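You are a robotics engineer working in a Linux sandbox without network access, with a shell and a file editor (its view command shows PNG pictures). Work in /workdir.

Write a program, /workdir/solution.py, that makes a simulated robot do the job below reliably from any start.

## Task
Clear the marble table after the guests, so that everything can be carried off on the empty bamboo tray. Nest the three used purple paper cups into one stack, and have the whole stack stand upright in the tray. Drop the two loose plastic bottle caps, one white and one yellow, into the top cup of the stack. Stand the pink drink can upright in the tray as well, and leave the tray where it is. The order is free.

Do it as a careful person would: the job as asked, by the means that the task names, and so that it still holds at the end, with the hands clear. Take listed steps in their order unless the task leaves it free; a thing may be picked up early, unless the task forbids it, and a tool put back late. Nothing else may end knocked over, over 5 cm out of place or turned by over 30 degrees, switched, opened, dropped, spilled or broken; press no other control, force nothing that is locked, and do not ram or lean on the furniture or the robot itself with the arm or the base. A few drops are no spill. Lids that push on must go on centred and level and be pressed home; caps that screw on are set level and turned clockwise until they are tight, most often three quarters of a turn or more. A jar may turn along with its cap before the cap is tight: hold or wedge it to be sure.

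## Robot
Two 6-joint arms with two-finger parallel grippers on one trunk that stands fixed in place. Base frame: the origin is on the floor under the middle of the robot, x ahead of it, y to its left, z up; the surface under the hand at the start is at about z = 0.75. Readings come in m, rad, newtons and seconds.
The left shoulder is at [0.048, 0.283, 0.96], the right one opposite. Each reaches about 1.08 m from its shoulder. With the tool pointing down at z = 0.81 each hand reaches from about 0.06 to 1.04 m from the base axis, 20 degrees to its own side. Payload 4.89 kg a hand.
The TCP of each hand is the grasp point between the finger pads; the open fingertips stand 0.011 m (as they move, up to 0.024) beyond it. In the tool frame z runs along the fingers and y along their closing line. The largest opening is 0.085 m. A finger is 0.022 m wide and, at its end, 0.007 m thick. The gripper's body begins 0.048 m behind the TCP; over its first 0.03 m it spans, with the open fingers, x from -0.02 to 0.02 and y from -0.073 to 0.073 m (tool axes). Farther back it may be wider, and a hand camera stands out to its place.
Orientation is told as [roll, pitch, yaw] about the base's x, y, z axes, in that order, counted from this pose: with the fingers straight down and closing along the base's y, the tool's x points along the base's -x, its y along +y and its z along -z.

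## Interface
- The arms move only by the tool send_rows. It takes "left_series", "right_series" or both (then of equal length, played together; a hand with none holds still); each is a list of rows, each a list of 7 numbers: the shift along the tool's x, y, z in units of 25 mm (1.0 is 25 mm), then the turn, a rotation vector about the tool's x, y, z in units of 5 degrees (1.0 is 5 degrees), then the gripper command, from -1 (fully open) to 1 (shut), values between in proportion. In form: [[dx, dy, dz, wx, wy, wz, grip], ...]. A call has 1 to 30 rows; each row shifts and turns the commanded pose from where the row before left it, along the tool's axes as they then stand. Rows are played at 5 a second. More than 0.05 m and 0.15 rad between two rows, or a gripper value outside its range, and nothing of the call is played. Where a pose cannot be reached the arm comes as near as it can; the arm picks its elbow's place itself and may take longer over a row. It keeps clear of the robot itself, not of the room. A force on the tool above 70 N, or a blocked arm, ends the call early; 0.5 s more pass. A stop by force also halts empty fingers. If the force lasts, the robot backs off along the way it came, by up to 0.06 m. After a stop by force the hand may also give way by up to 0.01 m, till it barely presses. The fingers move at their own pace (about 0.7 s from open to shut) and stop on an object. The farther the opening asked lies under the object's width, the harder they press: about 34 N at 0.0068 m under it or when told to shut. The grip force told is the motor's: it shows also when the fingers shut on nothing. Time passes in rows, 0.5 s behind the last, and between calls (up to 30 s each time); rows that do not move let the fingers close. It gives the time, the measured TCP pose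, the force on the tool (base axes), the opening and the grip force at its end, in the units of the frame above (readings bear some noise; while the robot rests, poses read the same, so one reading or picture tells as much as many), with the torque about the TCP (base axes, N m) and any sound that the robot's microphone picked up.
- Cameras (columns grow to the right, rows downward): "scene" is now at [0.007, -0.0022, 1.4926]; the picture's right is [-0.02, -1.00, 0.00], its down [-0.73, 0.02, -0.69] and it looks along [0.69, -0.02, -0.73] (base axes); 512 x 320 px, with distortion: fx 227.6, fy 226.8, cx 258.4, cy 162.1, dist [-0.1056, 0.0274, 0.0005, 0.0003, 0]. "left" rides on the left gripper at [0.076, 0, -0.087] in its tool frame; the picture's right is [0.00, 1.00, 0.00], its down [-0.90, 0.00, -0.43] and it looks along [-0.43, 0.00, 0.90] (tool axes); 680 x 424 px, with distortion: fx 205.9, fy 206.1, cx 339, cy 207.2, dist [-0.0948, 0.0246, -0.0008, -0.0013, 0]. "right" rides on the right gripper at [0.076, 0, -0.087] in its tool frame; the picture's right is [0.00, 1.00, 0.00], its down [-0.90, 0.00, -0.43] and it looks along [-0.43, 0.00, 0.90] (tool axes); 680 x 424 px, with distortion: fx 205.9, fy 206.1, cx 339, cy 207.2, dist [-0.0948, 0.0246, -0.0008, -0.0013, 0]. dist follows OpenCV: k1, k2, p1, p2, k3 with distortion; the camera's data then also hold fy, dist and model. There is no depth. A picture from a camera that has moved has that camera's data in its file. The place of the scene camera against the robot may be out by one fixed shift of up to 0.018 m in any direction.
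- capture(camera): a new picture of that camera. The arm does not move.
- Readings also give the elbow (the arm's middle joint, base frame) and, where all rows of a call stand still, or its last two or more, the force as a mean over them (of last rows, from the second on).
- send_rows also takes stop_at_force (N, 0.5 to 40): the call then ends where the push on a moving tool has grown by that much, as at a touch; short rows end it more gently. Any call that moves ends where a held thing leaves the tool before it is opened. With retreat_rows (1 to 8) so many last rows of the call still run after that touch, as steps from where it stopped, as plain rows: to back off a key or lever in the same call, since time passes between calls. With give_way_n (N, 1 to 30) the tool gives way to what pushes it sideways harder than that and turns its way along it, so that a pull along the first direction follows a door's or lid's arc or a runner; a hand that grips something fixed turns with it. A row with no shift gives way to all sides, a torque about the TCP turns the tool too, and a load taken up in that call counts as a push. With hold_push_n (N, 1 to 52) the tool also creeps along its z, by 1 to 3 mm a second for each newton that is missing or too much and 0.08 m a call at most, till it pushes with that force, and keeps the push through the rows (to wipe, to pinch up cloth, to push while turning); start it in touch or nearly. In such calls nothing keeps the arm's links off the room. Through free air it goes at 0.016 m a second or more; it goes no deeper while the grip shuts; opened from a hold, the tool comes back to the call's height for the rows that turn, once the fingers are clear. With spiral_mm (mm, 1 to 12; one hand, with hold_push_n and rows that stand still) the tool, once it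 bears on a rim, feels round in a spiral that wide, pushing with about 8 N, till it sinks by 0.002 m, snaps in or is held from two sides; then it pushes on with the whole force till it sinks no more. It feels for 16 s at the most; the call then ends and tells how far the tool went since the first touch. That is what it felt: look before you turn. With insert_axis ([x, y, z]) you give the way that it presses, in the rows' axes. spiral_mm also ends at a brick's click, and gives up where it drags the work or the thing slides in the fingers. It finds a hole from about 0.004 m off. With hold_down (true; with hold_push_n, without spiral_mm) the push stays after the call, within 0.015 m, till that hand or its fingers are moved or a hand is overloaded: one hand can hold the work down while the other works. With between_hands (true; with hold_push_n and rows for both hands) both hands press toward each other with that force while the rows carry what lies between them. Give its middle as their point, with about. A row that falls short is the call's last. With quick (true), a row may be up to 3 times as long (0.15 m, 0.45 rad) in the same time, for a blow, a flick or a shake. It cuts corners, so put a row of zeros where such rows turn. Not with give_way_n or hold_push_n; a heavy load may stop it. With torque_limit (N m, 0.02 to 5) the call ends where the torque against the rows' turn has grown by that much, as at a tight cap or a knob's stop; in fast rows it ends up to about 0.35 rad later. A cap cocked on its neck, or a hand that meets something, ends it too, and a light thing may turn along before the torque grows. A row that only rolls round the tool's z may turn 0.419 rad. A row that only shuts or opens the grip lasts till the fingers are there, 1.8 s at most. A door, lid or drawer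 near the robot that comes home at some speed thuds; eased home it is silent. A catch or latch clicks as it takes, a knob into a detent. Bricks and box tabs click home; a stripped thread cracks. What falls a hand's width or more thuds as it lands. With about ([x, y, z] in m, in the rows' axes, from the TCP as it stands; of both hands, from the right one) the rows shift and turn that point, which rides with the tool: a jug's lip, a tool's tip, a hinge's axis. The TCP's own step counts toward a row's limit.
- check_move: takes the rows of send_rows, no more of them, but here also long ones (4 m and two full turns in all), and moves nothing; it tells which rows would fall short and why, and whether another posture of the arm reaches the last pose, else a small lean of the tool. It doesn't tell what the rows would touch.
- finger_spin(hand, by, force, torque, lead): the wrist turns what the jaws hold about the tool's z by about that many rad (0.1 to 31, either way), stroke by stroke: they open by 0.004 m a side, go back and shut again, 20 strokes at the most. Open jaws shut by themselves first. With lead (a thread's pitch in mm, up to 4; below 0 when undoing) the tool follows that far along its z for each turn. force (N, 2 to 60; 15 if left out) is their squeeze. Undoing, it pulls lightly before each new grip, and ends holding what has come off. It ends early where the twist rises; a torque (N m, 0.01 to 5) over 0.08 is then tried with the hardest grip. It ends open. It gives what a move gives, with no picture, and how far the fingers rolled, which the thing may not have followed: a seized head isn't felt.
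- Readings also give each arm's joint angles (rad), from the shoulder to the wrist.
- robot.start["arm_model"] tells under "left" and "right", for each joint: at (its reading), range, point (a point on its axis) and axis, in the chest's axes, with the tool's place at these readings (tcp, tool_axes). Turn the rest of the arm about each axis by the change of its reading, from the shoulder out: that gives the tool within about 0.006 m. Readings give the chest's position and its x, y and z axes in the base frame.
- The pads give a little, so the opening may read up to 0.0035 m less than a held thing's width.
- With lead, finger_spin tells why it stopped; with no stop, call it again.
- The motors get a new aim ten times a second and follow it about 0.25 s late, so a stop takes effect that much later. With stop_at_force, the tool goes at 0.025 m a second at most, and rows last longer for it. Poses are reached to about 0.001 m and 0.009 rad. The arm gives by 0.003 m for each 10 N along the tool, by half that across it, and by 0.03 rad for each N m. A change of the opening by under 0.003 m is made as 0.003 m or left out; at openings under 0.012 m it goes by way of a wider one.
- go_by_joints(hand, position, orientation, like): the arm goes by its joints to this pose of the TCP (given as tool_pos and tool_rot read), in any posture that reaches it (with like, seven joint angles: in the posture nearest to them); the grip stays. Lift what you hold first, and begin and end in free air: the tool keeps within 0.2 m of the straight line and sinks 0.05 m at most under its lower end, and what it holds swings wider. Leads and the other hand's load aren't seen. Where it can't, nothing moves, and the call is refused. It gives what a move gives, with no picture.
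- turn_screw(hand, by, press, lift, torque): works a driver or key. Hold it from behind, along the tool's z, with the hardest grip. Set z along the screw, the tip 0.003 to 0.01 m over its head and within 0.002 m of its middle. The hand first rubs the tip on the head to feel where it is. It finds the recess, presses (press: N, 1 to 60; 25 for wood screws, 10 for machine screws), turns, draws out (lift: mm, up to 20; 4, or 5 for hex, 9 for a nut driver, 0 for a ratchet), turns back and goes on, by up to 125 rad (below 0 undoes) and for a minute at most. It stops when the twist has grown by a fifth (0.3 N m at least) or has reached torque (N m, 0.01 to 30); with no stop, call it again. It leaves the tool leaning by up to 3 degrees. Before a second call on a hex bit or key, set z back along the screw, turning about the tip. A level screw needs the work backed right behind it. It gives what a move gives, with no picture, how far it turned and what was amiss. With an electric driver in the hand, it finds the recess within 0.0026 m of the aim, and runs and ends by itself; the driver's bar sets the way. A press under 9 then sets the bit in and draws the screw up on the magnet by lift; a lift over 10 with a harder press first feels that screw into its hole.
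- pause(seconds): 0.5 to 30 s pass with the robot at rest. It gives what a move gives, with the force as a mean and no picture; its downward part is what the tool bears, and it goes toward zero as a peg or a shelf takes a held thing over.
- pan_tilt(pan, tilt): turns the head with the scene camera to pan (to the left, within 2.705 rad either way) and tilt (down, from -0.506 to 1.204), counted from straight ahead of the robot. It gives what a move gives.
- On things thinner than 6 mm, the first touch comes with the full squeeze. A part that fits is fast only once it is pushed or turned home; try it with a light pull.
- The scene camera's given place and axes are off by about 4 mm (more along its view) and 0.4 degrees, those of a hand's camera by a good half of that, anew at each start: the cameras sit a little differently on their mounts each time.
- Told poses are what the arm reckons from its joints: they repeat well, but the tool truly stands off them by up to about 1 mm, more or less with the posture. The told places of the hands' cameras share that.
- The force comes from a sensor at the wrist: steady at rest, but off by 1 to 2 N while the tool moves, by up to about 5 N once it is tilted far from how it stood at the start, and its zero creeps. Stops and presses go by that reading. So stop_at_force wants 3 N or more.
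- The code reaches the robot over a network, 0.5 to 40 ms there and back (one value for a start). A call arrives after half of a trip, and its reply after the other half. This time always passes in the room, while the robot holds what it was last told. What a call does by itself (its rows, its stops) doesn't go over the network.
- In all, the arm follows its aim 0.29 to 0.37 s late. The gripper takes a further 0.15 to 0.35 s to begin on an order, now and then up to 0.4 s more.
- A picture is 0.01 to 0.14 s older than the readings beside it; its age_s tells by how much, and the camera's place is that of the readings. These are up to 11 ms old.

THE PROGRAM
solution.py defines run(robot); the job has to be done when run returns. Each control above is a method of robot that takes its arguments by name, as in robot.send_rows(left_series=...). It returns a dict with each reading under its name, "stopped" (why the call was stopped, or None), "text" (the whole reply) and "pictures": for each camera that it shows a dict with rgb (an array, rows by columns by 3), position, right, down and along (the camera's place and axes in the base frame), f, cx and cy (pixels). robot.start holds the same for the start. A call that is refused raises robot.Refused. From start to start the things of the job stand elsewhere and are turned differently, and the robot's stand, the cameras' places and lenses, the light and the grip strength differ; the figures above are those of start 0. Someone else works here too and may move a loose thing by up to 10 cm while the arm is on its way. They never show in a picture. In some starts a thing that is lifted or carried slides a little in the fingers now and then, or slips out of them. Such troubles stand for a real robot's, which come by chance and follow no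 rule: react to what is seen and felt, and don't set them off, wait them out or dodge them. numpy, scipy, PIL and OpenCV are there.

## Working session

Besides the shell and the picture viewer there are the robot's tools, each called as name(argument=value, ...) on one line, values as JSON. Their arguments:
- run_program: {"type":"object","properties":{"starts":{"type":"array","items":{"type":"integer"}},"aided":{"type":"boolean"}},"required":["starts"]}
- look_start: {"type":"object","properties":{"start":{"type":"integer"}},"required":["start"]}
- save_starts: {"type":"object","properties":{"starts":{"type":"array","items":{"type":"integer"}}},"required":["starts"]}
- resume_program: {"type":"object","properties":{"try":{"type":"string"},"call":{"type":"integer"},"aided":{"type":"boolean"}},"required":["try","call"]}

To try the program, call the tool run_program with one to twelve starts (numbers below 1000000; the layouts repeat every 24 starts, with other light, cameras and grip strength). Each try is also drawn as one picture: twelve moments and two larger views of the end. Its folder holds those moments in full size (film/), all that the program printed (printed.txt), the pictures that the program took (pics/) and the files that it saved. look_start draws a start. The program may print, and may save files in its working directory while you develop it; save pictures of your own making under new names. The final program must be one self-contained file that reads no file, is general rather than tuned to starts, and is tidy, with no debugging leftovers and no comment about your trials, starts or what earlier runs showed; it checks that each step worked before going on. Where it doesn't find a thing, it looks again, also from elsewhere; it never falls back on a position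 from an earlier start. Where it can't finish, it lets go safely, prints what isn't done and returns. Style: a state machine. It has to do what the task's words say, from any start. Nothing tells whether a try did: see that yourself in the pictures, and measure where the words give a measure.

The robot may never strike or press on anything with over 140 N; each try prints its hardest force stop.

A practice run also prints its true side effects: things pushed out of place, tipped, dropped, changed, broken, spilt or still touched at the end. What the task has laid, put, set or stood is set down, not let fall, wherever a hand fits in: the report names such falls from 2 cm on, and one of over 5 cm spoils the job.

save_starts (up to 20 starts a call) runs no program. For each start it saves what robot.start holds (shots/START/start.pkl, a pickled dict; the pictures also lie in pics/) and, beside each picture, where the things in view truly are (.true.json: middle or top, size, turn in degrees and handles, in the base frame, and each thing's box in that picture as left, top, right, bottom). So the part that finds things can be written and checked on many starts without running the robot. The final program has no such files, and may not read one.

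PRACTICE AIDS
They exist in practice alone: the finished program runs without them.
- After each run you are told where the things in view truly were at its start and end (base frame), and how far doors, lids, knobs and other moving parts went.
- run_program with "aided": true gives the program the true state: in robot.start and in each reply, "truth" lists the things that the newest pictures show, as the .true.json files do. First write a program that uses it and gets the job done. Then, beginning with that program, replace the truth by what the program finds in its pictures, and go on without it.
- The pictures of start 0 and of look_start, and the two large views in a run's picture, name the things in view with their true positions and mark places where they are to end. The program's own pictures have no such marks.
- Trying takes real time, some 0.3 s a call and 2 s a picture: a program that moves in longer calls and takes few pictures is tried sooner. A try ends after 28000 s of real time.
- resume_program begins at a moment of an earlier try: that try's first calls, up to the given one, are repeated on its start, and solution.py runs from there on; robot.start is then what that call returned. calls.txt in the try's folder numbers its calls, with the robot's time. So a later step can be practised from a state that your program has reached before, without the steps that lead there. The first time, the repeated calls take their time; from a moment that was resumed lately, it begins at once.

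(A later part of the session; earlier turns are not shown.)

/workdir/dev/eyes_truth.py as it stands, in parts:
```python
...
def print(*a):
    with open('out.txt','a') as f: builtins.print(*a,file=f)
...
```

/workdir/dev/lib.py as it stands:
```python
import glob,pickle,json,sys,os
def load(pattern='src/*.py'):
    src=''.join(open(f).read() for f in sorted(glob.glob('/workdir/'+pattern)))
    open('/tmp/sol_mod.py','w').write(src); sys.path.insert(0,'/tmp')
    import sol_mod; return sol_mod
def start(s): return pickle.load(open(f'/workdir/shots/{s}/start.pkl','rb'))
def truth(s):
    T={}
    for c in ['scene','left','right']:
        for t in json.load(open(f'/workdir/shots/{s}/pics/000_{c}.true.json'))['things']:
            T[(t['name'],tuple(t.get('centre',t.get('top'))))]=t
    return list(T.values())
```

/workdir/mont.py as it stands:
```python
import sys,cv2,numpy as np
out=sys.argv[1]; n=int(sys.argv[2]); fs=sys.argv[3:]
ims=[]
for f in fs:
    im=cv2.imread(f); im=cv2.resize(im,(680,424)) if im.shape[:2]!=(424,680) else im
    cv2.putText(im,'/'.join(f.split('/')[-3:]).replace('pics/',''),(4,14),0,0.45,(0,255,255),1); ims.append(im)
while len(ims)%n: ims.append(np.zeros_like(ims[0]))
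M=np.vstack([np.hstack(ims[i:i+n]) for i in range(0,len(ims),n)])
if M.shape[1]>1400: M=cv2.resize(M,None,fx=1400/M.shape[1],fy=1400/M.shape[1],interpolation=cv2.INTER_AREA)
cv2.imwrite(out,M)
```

run_program(starts=[2,3,4,5,7,10,11,19], aided=true)

```text
start 2: the program ran to its end; ended at 268 s after 189 calls; force stops 0; side effects: none; picture: runs/007_start2/film.png
truly, at the start (base frame, m): used paper cup middle [0.401, -0.039, 0.827], turned 158.0 degrees; cup near top [0.52, -0.204, 0.759], turned -35.0 degrees; used paper cup middle [0.549, -0.352, 0.827], turned 37.0 degrees; cup far top [0.401, -0.039, 0.759], turned 158.0 degrees; used paper cup middle [0.52, -0.204, 0.827], turned -35.0 degrees; bamboo tray top [0.965, 0.041, 0.756], turned -22.0 degrees; lid middle [0.39, -0.351, 0.757], turned -90.0 degrees; cup right top [0.549, -0.352, 0.759], turned 37.0 degrees; lid middle [0.41, 0.089, 0.757], turned -90.0 degrees; drink can middle [0.36, 0.331, 0.807], turned -52.0 degrees
truly, at the end (base frame, m): used paper cup middle [0.907, 0.107, 0.833], turned -172.0 degrees; cup near top [0.907, 0.107, 0.778], turned 8.0 degrees; used paper cup middle [0.907, 0.107, 0.863], turned 66.0 degrees; cup far top [0.907, 0.107, 0.765], turned -172.0 degrees; used paper cup middle [0.907, 0.107, 0.847], turned 8.0 degrees; cup right top [0.907, 0.107, 0.795], turned 66.0 degrees; drink can middle [0.913, 0.018, 0.813], turned -97.0 degrees

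start 3: the program ran to its end; ended at 263 s after 191 calls; force stops 0; side effects: none; picture: runs/007_start3/film.png
truly, at the start (base frame, m): used paper cup middle [0.694, 0.217, 0.827], turned -68.0 degrees; cup near top [0.656, -0.196, 0.759], turned 72.0 degrees; used paper cup middle [0.591, -0.338, 0.827], turned -152.0 degrees; cup far top [0.694, 0.217, 0.759], turned -68.0 degrees; used paper cup middle [0.656, -0.196, 0.827], turned 72.0 degrees; bamboo tray top [0.965, 0.105, 0.756], turned 50.0 degrees; lid middle [0.496, -0.35, 0.757], turned -90.0 degrees; cup right top [0.591, -0.338, 0.759], turned -152.0 degrees; lid middle [0.516, 0.09, 0.757], turned -90.0 degrees; drink can middle [0.508, 0.248, 0.807], turned 51.0 degrees
truly, at the end (base frame, m): used paper cup middle [0.982, 0.17, 0.86], turned -38.0 degrees; cup near top [0.982, 0.17, 0.765], turned 88.0 degrees; used paper cup middle [0.982, 0.17, 0.847], turned -110.0 degrees; cup far top [0.982, 0.17, 0.792], turned -38.0 degrees; used paper cup middle [0.982, 0.17, 0.833], turned 88.0 degrees; bamboo tray top [0.965, 0.105, 0.756], turned 50.0 degrees; cup right top [0.982, 0.17, 0.778], turned -110.0 degrees; drink can middle [0.897, 0.071, 0.813], turned -9.0 degrees

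start 4: the program ran to its end; ended at 258 s after 193 calls; force stops 0; side effects: none; picture: runs/007_start4/film.png
truly, at the start (base frame, m): used paper cup middle [0.617, 0.22, 0.827], turned -125.0 degrees; cup near top [0.605, -0.103, 0.759], turned 140.0 degrees; used paper cup middle [0.688, -0.289, 0.827], turned -110.0 degrees; cup far top [0.617, 0.22, 0.759], turned -125.0 degrees; used paper cup middle [0.605, -0.103, 0.827], turned 140.0 degrees; bamboo tray top [0.988, 0.044, 0.756], turned 24.0 degrees; lid middle [0.497, -0.25, 0.757], turned -90.0 degrees; cup right top [0.688, -0.289, 0.759], turned -110.0 degrees; lid middle [0.517, 0.19, 0.757], turned -90.0 degrees; drink can middle [0.551, 0.523, 0.807], turned 77.0 degrees
truly, at the end (base frame, m): used paper cup middle [0.938, -0.013, 0.864], turned -110.0 degrees; cup near top [0.938, -0.013, 0.765], turned 155.0 degrees; used paper cup middle [0.938, -0.013, 0.847], turned -61.0 degrees; cup far top [0.938, -0.013, 0.796], turned -110.0 degrees; used paper cup middle [0.938, -0.013, 0.833], turned 155.0 degrees; bamboo tray top [0.988, 0.044, 0.756], turned 24.0 degrees; cup right top [0.938, -0.013, 0.778], turned -61.0 degrees; drink can middle [0.985, 0.076, 0.813], turned 62.0 degrees

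start 5: the program ran to its end; ended at 282 s after 208 calls; force stops 0; side effects: none; picture: runs/007_start5/film.png
truly, at the start (base frame, m): used paper cup middle [0.563, 0.113, 0.827], turned 166.0 degrees; used paper cup middle [0.536, -0.239, 0.827], turned 31.0 degrees; cup far top [0.563, 0.113, 0.759], turned 166.0 degrees; used paper cup middle [0.621, -0.069, 0.827], turned -59.0 degrees; bamboo tray top [1.006, -0.048, 0.756], turned 128.0 degrees; lid middle [0.44, -0.313, 0.757], turned -90.0 degrees; cup right top [0.536, -0.239, 0.759], turned 31.0 degrees; lid middle [0.46, 0.127, 0.757], turned -90.0 degrees; drink can middle [0.597, 0.328, 0.807], turned 81.0 degrees
truly, at the end (base frame, m): used paper cup middle [1.015, -0.107, 0.86], turned 174.0 degrees; cup near top [1.015, -0.107, 0.765], turned -60.0 degrees; used paper cup middle [1.015, -0.107, 0.847], turned 12.0 degrees; cup far top [1.015, -0.107, 0.792], turned 174.0 degrees; used paper cup middle [1.015, -0.107, 0.833], turned -60.0 degrees; bamboo tray top [1.006, -0.048, 0.756], turned 128.0 degrees; cup right top [1.015, -0.107, 0.778], turned 12.0 degrees; drink can middle [1.013, -0.006, 0.813], turned 61.0 degrees

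start 7: the program ran to its end; ended at 58 s after 46 calls; force stops 0; side effects: cup far tipped; cup near tipped; cup near was dropped, not set down; picture: runs/007_start7/film.png
truly, at the start (base frame, m): used paper cup middle [0.724, 0.023, 0.827], turned -59.0 degrees; cup near top [0.673, -0.124, 0.759], turned -126.0 degrees; used paper cup middle [0.67, -0.33, 0.827], turned 15.0 degrees; cup far top [0.724, 0.023, 0.759], turned -59.0 degrees; used paper cup middle [0.673, -0.124, 0.827], turned -126.0 degrees; bamboo tray top [0.842, 0.23, 0.756], turned 179.0 degrees; lid middle [0.54, -0.338, 0.757], turned -90.0 degrees; cup right top [0.67, -0.33, 0.759], turned 15.0 degrees; lid middle [0.56, 0.102, 0.757], turned -90.0 degrees; drink can middle [0.611, 0.205, 0.807], turned 76.0 degrees; bamboo tray middle [0.842, 0.23, 0.763], turned -180.0 degrees
truly, at the end (base frame, m): used paper cup middle [0.957, -0.144, 0.037], turned -115.0 degrees; cup near top [0.71, -0.072, 0.78], turned -178.0 degrees; used paper cup middle [0.67, -0.33, 0.827], turned 15.0 degrees; used paper cup middle [0.707, -0.14, 0.788], turned -178.0 degrees; bamboo tray top [0.842, 0.23, 0.756], turned 179.0 degrees; lid middle [0.54, -0.338, 0.757], turned -90.0 degrees; cup right top [0.67, -0.33, 0.759], turned 15.0 degrees; lid middle [0.56, 0.102, 0.757], turned -90.0 degrees; drink can middle [0.611, 0.205, 0.807], turned 76.0 degrees

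start 10: the program ran to its end; ended at 267 s after 205 calls; force stops 0; side effects: none; picture: runs/007_start10/film.png
truly, at the start (base frame, m): used paper cup middle [0.727, 0.418, 0.827], turned 29.0 degrees; cup near top [0.644, 0.042, 0.759], turned -32.0 degrees; used paper cup middle [0.667, -0.182, 0.827], turned 64.0 degrees; cup far top [0.727, 0.418, 0.759], turned 29.0 degrees; used paper cup middle [0.644, 0.042, 0.827], turned -32.0 degrees; bamboo tray top [0.887, 0.187, 0.756], turned -20.0 degrees; lid middle [0.54, -0.221, 0.757], turned -90.0 degrees; cup right top [0.667, -0.182, 0.759], turned 64.0 degrees; lid middle [0.56, 0.219, 0.757], turned -90.0 degrees; drink can middle [0.605, 0.379, 0.807], turned -103.0 degrees
truly, at the end (base frame, m): used paper cup middle [0.886, 0.155, 0.865], turned 42.0 degrees; cup near top [0.886, 0.155, 0.765], turned -2.0 degrees; used paper cup middle [0.886, 0.155, 0.847], turned 88.0 degrees; cup far top [0.886, 0.155, 0.797], turned 42.0 degrees; used paper cup middle [0.886, 0.155, 0.833], turned -2.0 degrees; bamboo tray top [0.887, 0.187, 0.756], turned -20.0 degrees; cup right top [0.886, 0.155, 0.778], turned 88.0 degrees; drink can middle [0.832, 0.241, 0.813], turned -133.0 degrees

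start 11: the program ran to its end; ended at 248 s after 190 calls; force stops 0; side effects: none; picture: runs/007_start11/film.png
truly, at the start (base frame, m): used paper cup middle [0.736, 0.03, 0.827], turned 114.0 degrees; cup near top [0.761, -0.139, 0.759], turned -114.0 degrees; used paper cup middle [0.803, -0.334, 0.827], turned 31.0 degrees; cup far top [0.736, 0.03, 0.759], turned 114.0 degrees; used paper cup middle [0.761, -0.139, 0.827], turned -114.0 degrees; bamboo tray top [1.014, 0.259, 0.756], turned 159.0 degrees; lid middle [0.675, -0.3, 0.757], turned -90.0 degrees; cup right top [0.803, -0.334, 0.759], turned 31.0 degrees; lid middle [0.695, 0.14, 0.757], turned -90.0 degrees; drink can middle [0.775, 0.332, 0.807], turned 99.0 degrees
truly, at the end (base frame, m): used paper cup middle [0.958, 0.313, 0.833], turned 114.0 degrees; cup near top [0.958, 0.313, 0.781], turned -117.0 degrees; used paper cup middle [0.958, 0.313, 0.867], turned 89.0 degrees; cup far top [0.958, 0.313, 0.765], turned 114.0 degrees; used paper cup middle [0.958, 0.313, 0.849], turned -117.0 degrees; bamboo tray top [1.014, 0.259, 0.756], turned 159.0 degrees; cup right top [0.958, 0.313, 0.799], turned 89.0 degrees; drink can middle [1.003, 0.231, 0.813], turned 84.0 degrees

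start 19: the program ran to its end; ended at 260 s after 189 calls; force stops 0; side effects: none; picture: runs/007_start19/film.png
truly, at the start (base frame, m): used paper cup middle [0.772, 0.256, 0.827], turned -58.0 degrees; cup near top [0.724, -0.1, 0.759], turned -1.0 degrees; used paper cup middle [0.701, -0.3, 0.827], turned 150.0 degrees; cup far top [0.772, 0.256, 0.759], turned -58.0 degrees; used paper cup middle [0.724, -0.1, 0.827], turned -1.0 degrees; bamboo tray top [1.056, -0.007, 0.756], turned 38.0 degrees; lid middle [0.59, -0.36, 0.757], turned -90.0 degrees; cup right top [0.701, -0.3, 0.759], turned 150.0 degrees; lid middle [0.61, 0.08, 0.757], turned -90.0 degrees; drink can middle [0.711, 0.037, 0.807], turned 17.0 degrees
truly, at the end (base frame, m): used paper cup middle [1.02, -0.075, 0.86], turned -41.0 degrees; cup near top [1.02, -0.075, 0.765], turned 13.0 degrees; used paper cup middle [1.02, -0.075, 0.847], turned -167.0 degrees; cup far top [1.02, -0.075, 0.792], turned -41.0 degrees; used paper cup middle [1.02, -0.075, 0.833], turned 13.0 degrees; bamboo tray top [1.056, -0.007, 0.756], turned 38.0 degrees; cup right top [1.02, -0.075, 0.778], turned -167.0 degrees; drink can middle [1.037, 0.017, 0.813], turned 2.0 degrees
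```

```bash
cd /workdir; grep -H "EVENT\|SETBACK" runs/007*/out.txt | cut -c1-230; echo; cut -c1-420 runs/007_start7/out.txt | grep -v "^right\|^chest\|^head"; cat runs/007_start7/calls.txt | tail -28 | tr '\n' ';'; grep -B6 -A3 "SETBACK" runs/007_start5/out.txt runs/007_start10/out.txt -h | cut -c1-200
```

```text
runs/007_start10/out.txt:  EVENT refind cup [-0.019  0.051  0.   ] 0 t 35.7
runs/007_start10/out.txt:  SETBACK moved 35.7 ]
runs/007_start10/out.txt:  EVENT held cup [0.001 0.001 0.006] 0 t 98.6
runs/007_start10/out.txt:  EVENT held cup [0.001 0.001 0.006] 0 t 100.8
runs/007_start10/out.txt:  EVENT held cup [0.001 0.001 0.006] 0 t 103.7
runs/007_start3/out.txt:  EVENT held cup [-0.001  0.001  0.005] 0 t 49.1
runs/007_start3/out.txt:  EVENT held cup [-0.     0.001  0.008] 0 t 52.0
runs/007_start5/out.txt:  EVENT refind cup [ 0.027 -0.043  0.001] 0 t 67.4
runs/007_start5/out.txt:  SETBACK moved 67.4 79]
runs/007_start7/out.txt:  EVENT held cup [ 0.004 -0.012 -0.019] 10 t 41.0
runs/007_start7/out.txt:  EVENT held cup [ 0.004 -0.011 -0.019] 10 t 42.3
runs/007_start7/out.txt:  EVENT held cup [-0.    -0.012 -0.019] 10 t 44.0
runs/007_start7/out.txt:  EVENT held cup [-0.    -0.012 -0.019] 9 t 46.2
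runs/007_start7/out.txt:  EVENT held cup [-0.001 -0.004 -0.016] 5 t 48.5
runs/007_start7/out.txt:  EVENT target cup [0.008 0.032 0.006] 23 t 48.5
runs/007_start7/out.txt:  SETBACK target moved 48.5 ht joints allow a turn about the tool's z of: [2.618, -3.316]

  survey [('cup', [0.724, 0.023, 0.75], 0), ('cup', [0.67, -0.33, 0.75], 0), ('cup', [0.673, -0.124, 0.75], 0), ('cap', [0.54, -0.338, 0.75], 0), ('cap', [0.56, 0.102, 0.75], 0), ('can', [0.611, 0.205, 0.75], 0)]
27.9 move cupx1 at [ 0.673  -0.124   0.7495] by right score 0.032
  gap 0.0053 35.1 39.4
  EVENT held cup [ 0.004 -0.012 -0.019] 10 t 41.0
  EVENT held cup [ 0.004 -0.011 -0.019] 10 t 42.3
   leg [ 0.684 -0.167  0.953] 0.0053 42.3
  EVENT held cup [-0.    -0.012 -0.019] 10 t 44.0
   leg [ 0.683 -0.139  0.953] 0.0053 44.0
  EVENT held cup [-0.    -0.012 -0.019] 9 t 46.2
   leg [ 0.683 -0.139  1.085] 0.0053 46.2
  EVENT held cup [-0.001 -0.004 -0.016] 5 t 48.5
   leg [ 0.724 -0.021  1.085] 0.0056 48.5
  EVENT target cup [0.008 0.032 0.006] 23 t 48.5
  SETBACK target moved 48.5 ht joints allow a turn about the tool's z of: [2.618, -3.316]
    [('used paper cup', [0.732, 0.055, 0.833], 23), ('used paper cup', [0.67, -0.33, 0.827], 0), ('used paper cup', [0.723, 0.018, 0.989], 4), ('lid', [0.54, -0.338, 0.757], 0), ('lid', [0.56, 0.102, 0.757], 0), ('drink can', [0.611, 0.205, 0.807], 0)] [array([0.3994, 0.5203, 1.2198]), array([ 0.7234, -0.0213,  1.0848])] [0.0851, 0.0056]
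  survey [('cup', [0.957, -0.144, -0.04], 84), ('cup', [0.67, -0.33, 0.75], 0), ('cup', [0.707, -0.14, 0.71], 84), ('cap', [0.54, -0.338, 0.75], 0), ('cap', [0.56, 0.102, 0.75], 0), ('can', [0.611, 0.205, 0.75], 0)]
  STOP tipped
19 33.2 s capture;20 35.0 s send_rows;21 35.1 s capture;22 35.9 s send_rows;23 37.9 s send_rows;24 39.4 s send_rows;25 41.0 s send_rows;26 41.0 s capture;27 42.3 s send_rows;28 42.3 s capture;29 44.0 s send_rows;30 44.0 s capture;31 46.2 s send_rows;32 46.3 s capture;33 48.5 s send_rows;34 48.6 s capture;35 48.6 s capture;36 48.7 s capture;37 48.7 s capture;38 48.8 s capture;39 49.6 s send_rows;40 50.9 s send_rows;41 52.7 s send_rows;42 55.1 s send_rows;43 57.7 s send_rows;44 57.8 s capture;45 57.8 s capture;46 57.9 s capture;   leg [ 0.554 -0.224  0.953] 0.0051 43.2
   leg [ 0.554 -0.224  1.085] 0.0051 45.5
   leg [ 0.61  -0.112  1.085] 0.0051 47.7
  survey [('cup', [0.563, 0.113, 0.75], 0), ('cup', [0.621, -0.069, 0.764], 0), ('cup', [0.621, -0.069, 0.75], 0), ('cap', [0.44, -0.313, 0.75], 0), ('cap', [0.46, 0.127, 0.75], 0), ('can', [0.597, 0.
60.8 move cupx1 at [0.563  0.113  0.7495] by left score 0.032
  EVENT refind cup [ 0.027 -0.043  0.001] 0 t 67.4
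  SETBACK moved 67.4 79]
left joints allow a turn about the tool's z of: [2.967, -3.142]
chest position: [0.0001, 0.0, 0.9599]
chest axes: [[1.0, 0.0, 0.0], [0.0, 1.0, 0.0], [0.0, 0.0, 1.0]]
--
  survey [('cup', [0.727, 0.418, 0.75], 0), ('cup', [0.667, -0.182, 0.75], 0), ('cup', [0.644, 0.042, 0.75], 0), ('cap', [0.54, -0.221, 0.75], 0), ('cap', [0.56, 0.219, 0.75], 0), ('can', [0.605, 0.37
28.9 move cupx1 at [ 0.667  -0.182   0.7495] by right score 0.032
  EVENT refind cup [-0.019  0.051  0.   ] 0 t 35.7
  SETBACK moved 35.7 ]
right joints allow a turn about the tool's z of: [2.967, -2.967]
chest position: [-0.0001, 0.0, 0.9597]
chest axes: [[1.0, 0.0, 0.0], [0.0, 1.0, 0.0], [0.0, 0.0, 1.0]]
```

View /workdir/runs/007_start7/film.png

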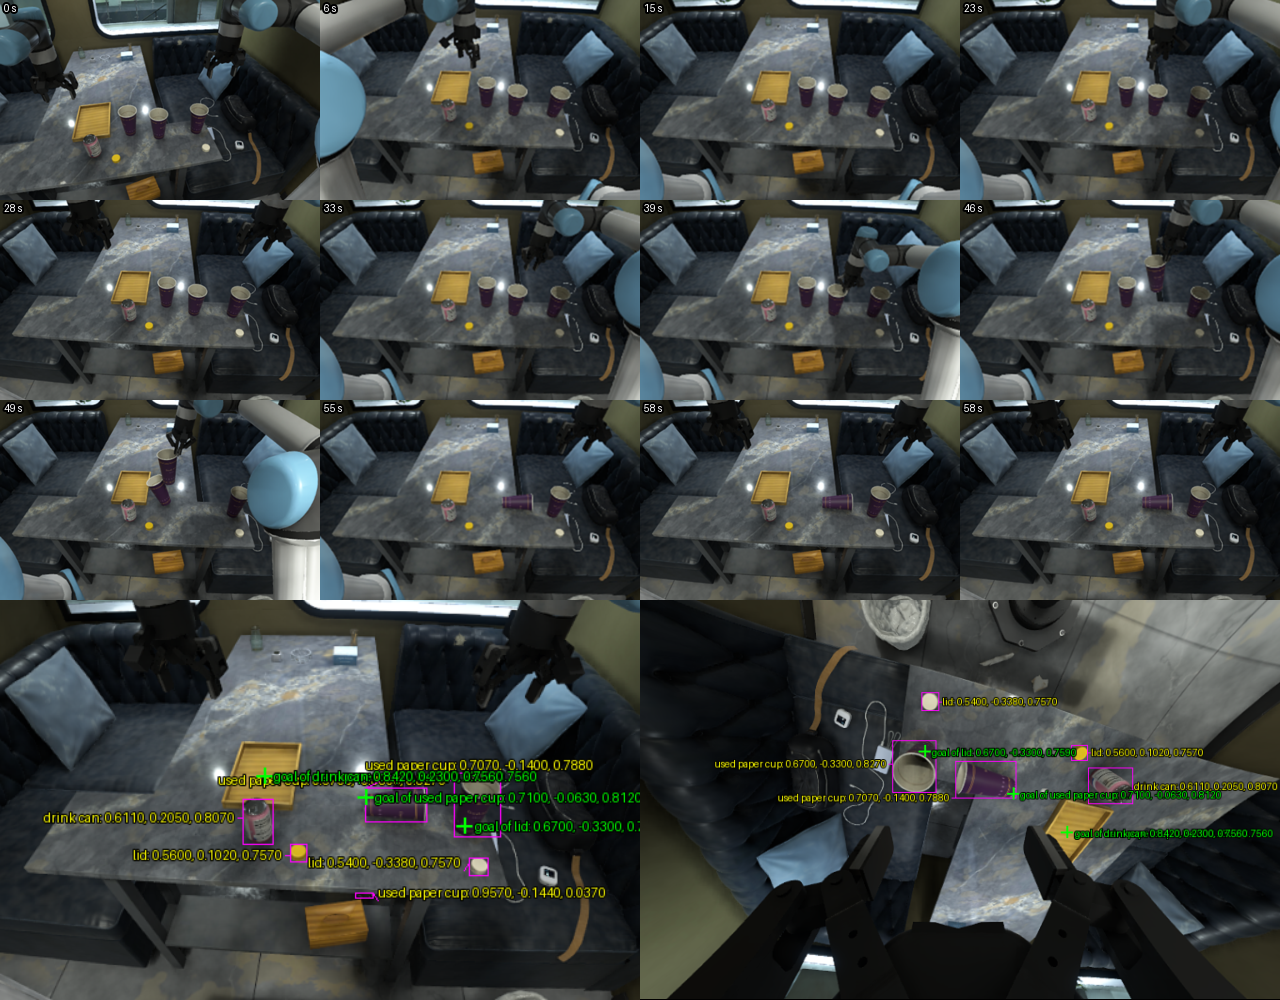

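```bash
cd /workdir; cat >> dev/lib.py <<'EOF'
import numpy as np, cv2
def run_pics(d):
    """yield (path, picture dict, log entry)"""
    log=json.load(open(d+'/log.json'))
    fs=[f for f in sorted(glob.glob(d+'/pics/*.png'),key=lambda f:int(os.path.basename(f).split('_')[0])) if not os.path.basename(f).startswith('000')]
    i=0
    for e in log:
        while i<len(fs):
            f=fs[i]; i+=1
            j=json.load(open(f[:-4]+'.json'))
            if f.endswith(e['cam']+'.png') and np.allclose(j['position'],e['pos'],atol=2e-4):
                yield f,j,e; break
def picture(f,j=None):
    j=dict(j or json.load(open(f[:-4]+'.json'))); j['rgb']=cv2.imread(f)[:,:,::-1].copy()
    for k in ('position','right','down','along','dist'): j[k]=np.array(j[k],float)
    return j
def proj(p,X):
    q=(X-p['position'])@np.array([p['right'],p['down'],p['along']]).T
    x,y=q[...,0]/q[...,2],q[...,1]/q[...,2]; r=x*x+y*y; k1,k2,p1,p2,_=p['dist']; g=1+k1*r+k2*r*r
    return np.stack([p['f']*(x*g+2*p1*x*y+p2*(r+2*x*x))+p['cx'],p['fy']*(y*g+p1*(r+2*y*y)+2*p2*x*y)+p['cy']],-1)
EOF
cd dev; cat > t_col.py <<'EOF'
from lib import *
import collections
rows=collections.defaultdict(list)
for s in range(40):
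    st=start(s); T=truth(s)
    for c in ('left','right','scene'):
        p=st['pictures'][c]; im=cv2.GaussianBlur(p['rgb'].astype(np.float32),(0,0),0.7)
        def px(X):
            u=proj(p,np.array(X,float)); 
            if not(5<u[0]<im.shape[1]-5 and 5<u[1]<(235 if c!='scene' else 315)): return None
            return im[int(round(u[1])),int(round(u[0]))]
        vis={tuple(t.get('centre',t.get('top'))) for t in json.load(open(f'/workdir/shots/{s}/pics/000_{c}.true.json'))['things']}
        for t in T:
            C=np.array(t.get('centre',t.get('top')))
            if tuple(C) not in vis: continue
            d=p['position']-C; d[2]=0; dist=np.linalg.norm(d); d/=dist
            if t['name']=='lid': rows['white' if C[1]<-0.1 else 'yellow'].append(px(C+[0,0,0.008]))
            if t['name']=='used paper cup':
                if dist>0.2: rows['purple'].append(px(C+d*0.037)); 
                rows['inside'].append(px(C+[0,0,0.077]-0.025*d))
            if t['name']=='drink can' and dist>0.2: rows['pink'].append(px(C+d*0.031+[0,0,0.046])); rows['label'].append(px(C+d*0.033))
            if t['name']=='bamboo tray' and c=='scene': rows['tray'].append(px(C))
        for k in range(5): rows['marble'].append(px([0.55+0.03*k,0.58,0.75]))
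for k,v in rows.items():
    v=np.array([x for x in v if x is not None]); L=np.log(v+4)
    f=lambda a:np.round(np.percentile(a,[3,15,50,85,97]),2)
    print(k,len(v),'rgb',np.median(v,0).round(),'G',f(v[:,1]).round(),'\n    r-g',f(L[:,0]-L[:,1]),'b-g',f(L[:,2]-L[:,1]))
EOF
python3 t_col.py; cd ..; python3 - <<'EOF'
import sys; sys.path.insert(0,'dev')
from lib import *
L=list(run_pics('runs/007_start3')); print(len(L),len(json.load(open('runs/007_start3/log.json'))))
print(' '.join(os.path.basename(f)[:-4]+':'+e['tag'] for f,j,e in L))
EOF
```

```text
purple 294 rgb [41. 26. 42.] G [16. 20. 26. 34. 41.] 
    r-g [0.23 0.33 0.41 0.48 0.53] b-g [0.25 0.34 0.43 0.51 0.56]
inside 240 rgb [144. 140. 117.] G [ 81. 115. 140. 162. 183.] 
    r-g [-0.03  0.    0.03  0.06  0.1 ] b-g [-0.24 -0.2  -0.17 -0.14 -0.08]
white 120 rgb [211. 209. 184.] G [ 99. 155. 209. 239. 255.] 
    r-g [-0.04 -0.01  0.02  0.05  0.07] b-g [-0.18 -0.16 -0.12 -0.09 -0.05]
yellow 120 rgb [209. 179.  34.] G [100. 141. 179. 207. 236.] 
    r-g [0.06 0.11 0.16 0.19 0.21] b-g [-1.88 -1.76 -1.59 -1.1  -0.57]
marble 568 rgb [87. 90. 92.] G [ 47.  75.  90. 107. 127.] 
    r-g [-0.12 -0.08 -0.04  0.01  0.2 ] b-g [-0.08 -0.02  0.01  0.06  0.1 ]
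pink 97 rgb [140. 100. 105.] G [ 58.  84. 100. 122. 136.] 
    r-g [-0.01  0.13  0.31  0.36  0.4 ] b-g [-0.05 -0.01  0.05  0.08  0.12]
label 106 rgb [114.  98.  97.] G [ 56.  70.  98. 124. 148.] 
    r-g [-0.05 -0.02  0.05  0.37  0.48] b-g [-0.09 -0.07 -0.01  0.1   0.13]
tray 41 rgb [201. 162.  85.] G [128. 143. 162. 185. 202.] 
    r-g [0.04 0.16 0.19 0.24 0.25] b-g [-0.78 -0.75 -0.67 -0.56 -0.24]
76 76
005_left:calib 007_left:calib 011_right:calib 014_right:calib 017_left:survey 018_right:survey 020_scene:survey 023_right:refind_cup 026_right:refind_cup 032_right:held_cup 034_right:held_cup 036_right:held_cup 039_right:held_cup 041_right:held_cup 042_right:target_cup 045_right:held_cup 052_left:survey 053_right:survey 054_scene:survey 057_left:refind_cup 060_left:refind_cup 066_left:held_cup 068_left:held_cup 071_left:held_cup 073_left:held_cup 075_left:held_cup 076_left:target_cup 079_left:held_cup 086_left:survey 087_right:survey 088_scene:survey 092_right:refind_cap 094_right:refind_cap 100_right:held_cap 102_right:held_cap 104_right:held_cap 107_right:held_cap 109_right:held_cap 110_right:target_cup 116_right:into 120_left:survey 121_right:survey 122_scene:survey 125_right:refind_cap 128_right:refind_cap 133_right:held_cap 135_right:held_cap 138_right:held_cap 140_right:held_cap 142_right:held_cap 143_right:target_cup 149_right:into 152_left:survey 153_right:survey 154_scene:survey 157_left:tray 161_right:refind_can 163_right:refind_can 169_right:held_can 171_right:held_can 173_right:held_can 176_right:held_can 183_left:survey 184_right:survey 185_scene:survey 188_left:tray 193_left:refind_cup 195_left:refind_cup 201_left:held_cup 203_left:held_cup 205_left:held_cup 207_left:held_cup 209_left:held_cup 219_left:survey 220_right:survey 221_scene:survey
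```

```bash
cd /workdir; cat > dev/crops.py <<'EOF'
from lib import *
out=[]
for name,size in (('drink can',0.09),('lid',0.045),('used paper cup',0.11)):
  row=[]
  for d in ['007_start2','007_start4','007_start10','007_start11','007_start19']:
    L=[x for x in run_pics('/workdir/runs/'+d)]
    sv=[x for x in L if x[2]['tag']=='survey' and x[2]['cam']!='scene']
    picks={'drink can':[sv[0],sv[-1]],'lid':[sv[0],sv[1]],'used paper cup':[sv[2],sv[5]]}[name]
    for f,j,e in picks:
        p=picture(f,j); ts=[t for t in e['truth'] if t['name']==name]
        if not ts: row.append(np.zeros((280,280,3),np.uint8)); continue
        t=min(ts,key=lambda t:t['centre'][1]-100*t['centre'][2]); C=np.array(t['centre']); u=proj(p,C); r=size*206/np.linalg.norm(C-p['position'])*1.1
        c=cv2.getRectSubPix(p['rgb'],(int(2*r),int(2*r)),tuple(u)); row.append(cv2.resize(c,(280,280),interpolation=cv2.INTER_CUBIC))
  out+= [np.hstack(row[0::2]),np.hstack(row[1::2])]
cv2.imwrite('/workdir/v/a.png',cv2.resize(np.vstack(out)[:,:,::-1],None,fx=0.85,fy=0.85))
EOF
cd dev; python3 crops.py
```

```text
(no output)
```

View /workdir/v/a.png

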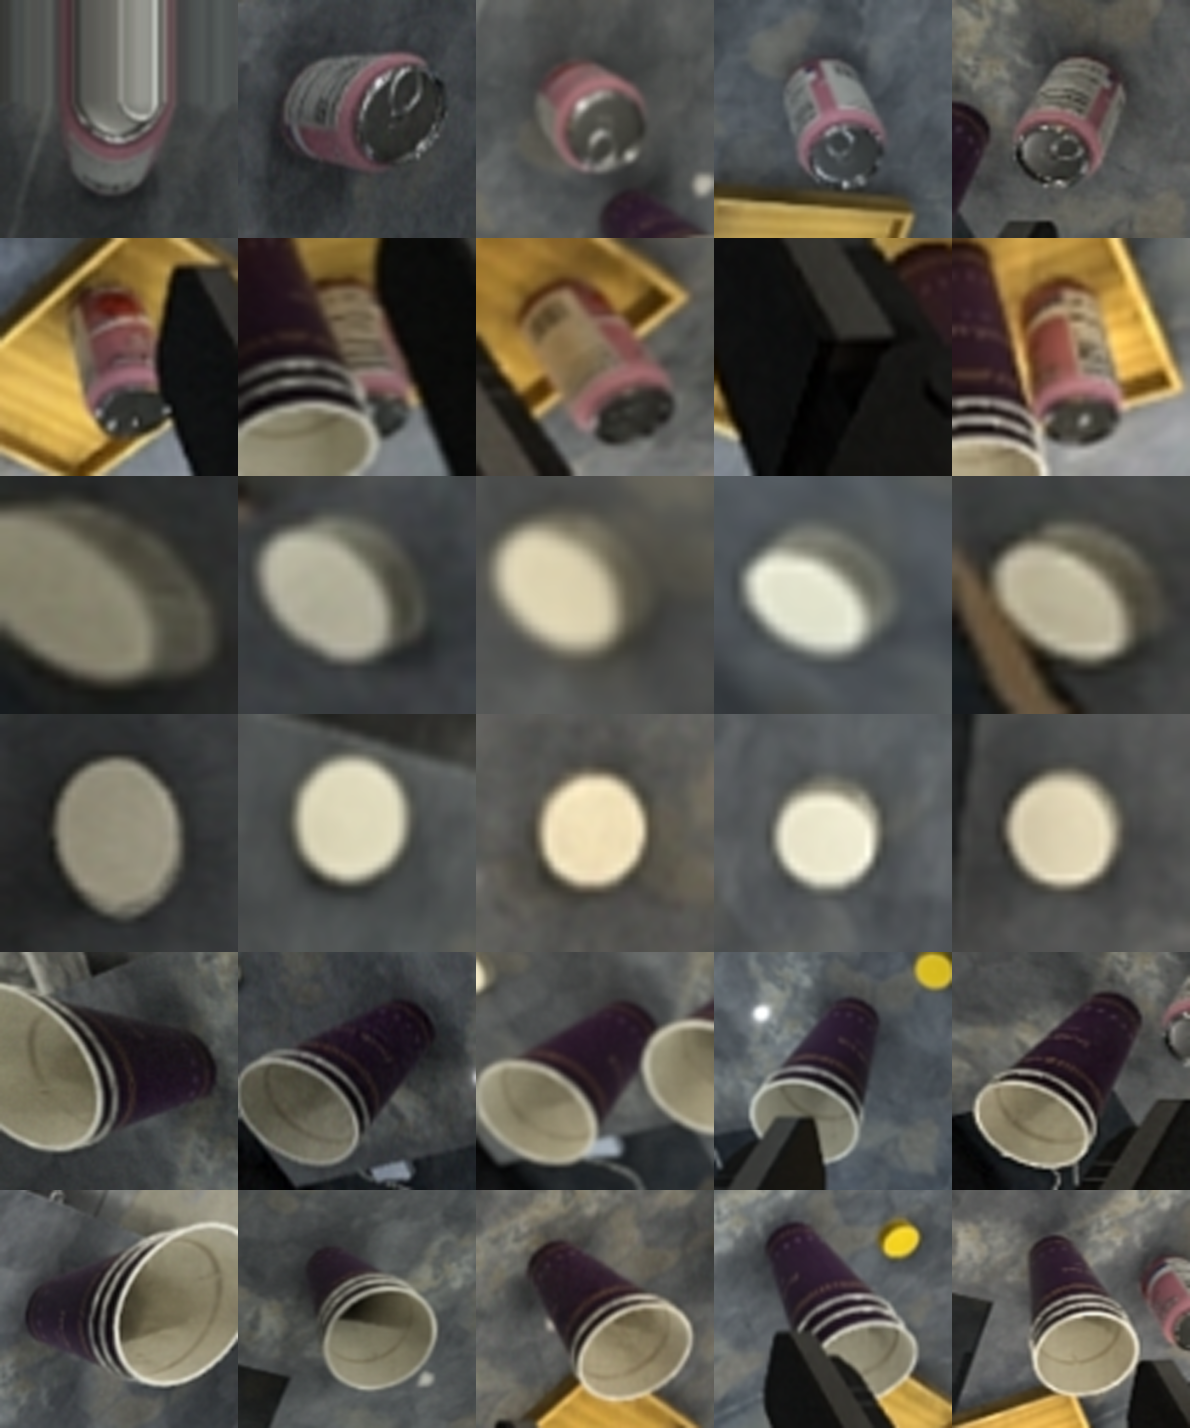

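```bash
cd /workdir; d=runs/007_start3/pics; f7=$(ls runs/007_start7/pics/*right.png | sed -n 7p); python3 mont.py v/a.png 3 $d/116_right.png $d/149_right.png $d/109_right.png $d/157_left.png $f7 $d/094_right.png $d/161_right.png $d/193_left.png $d/207_left.png
```

```text
(no output)
```

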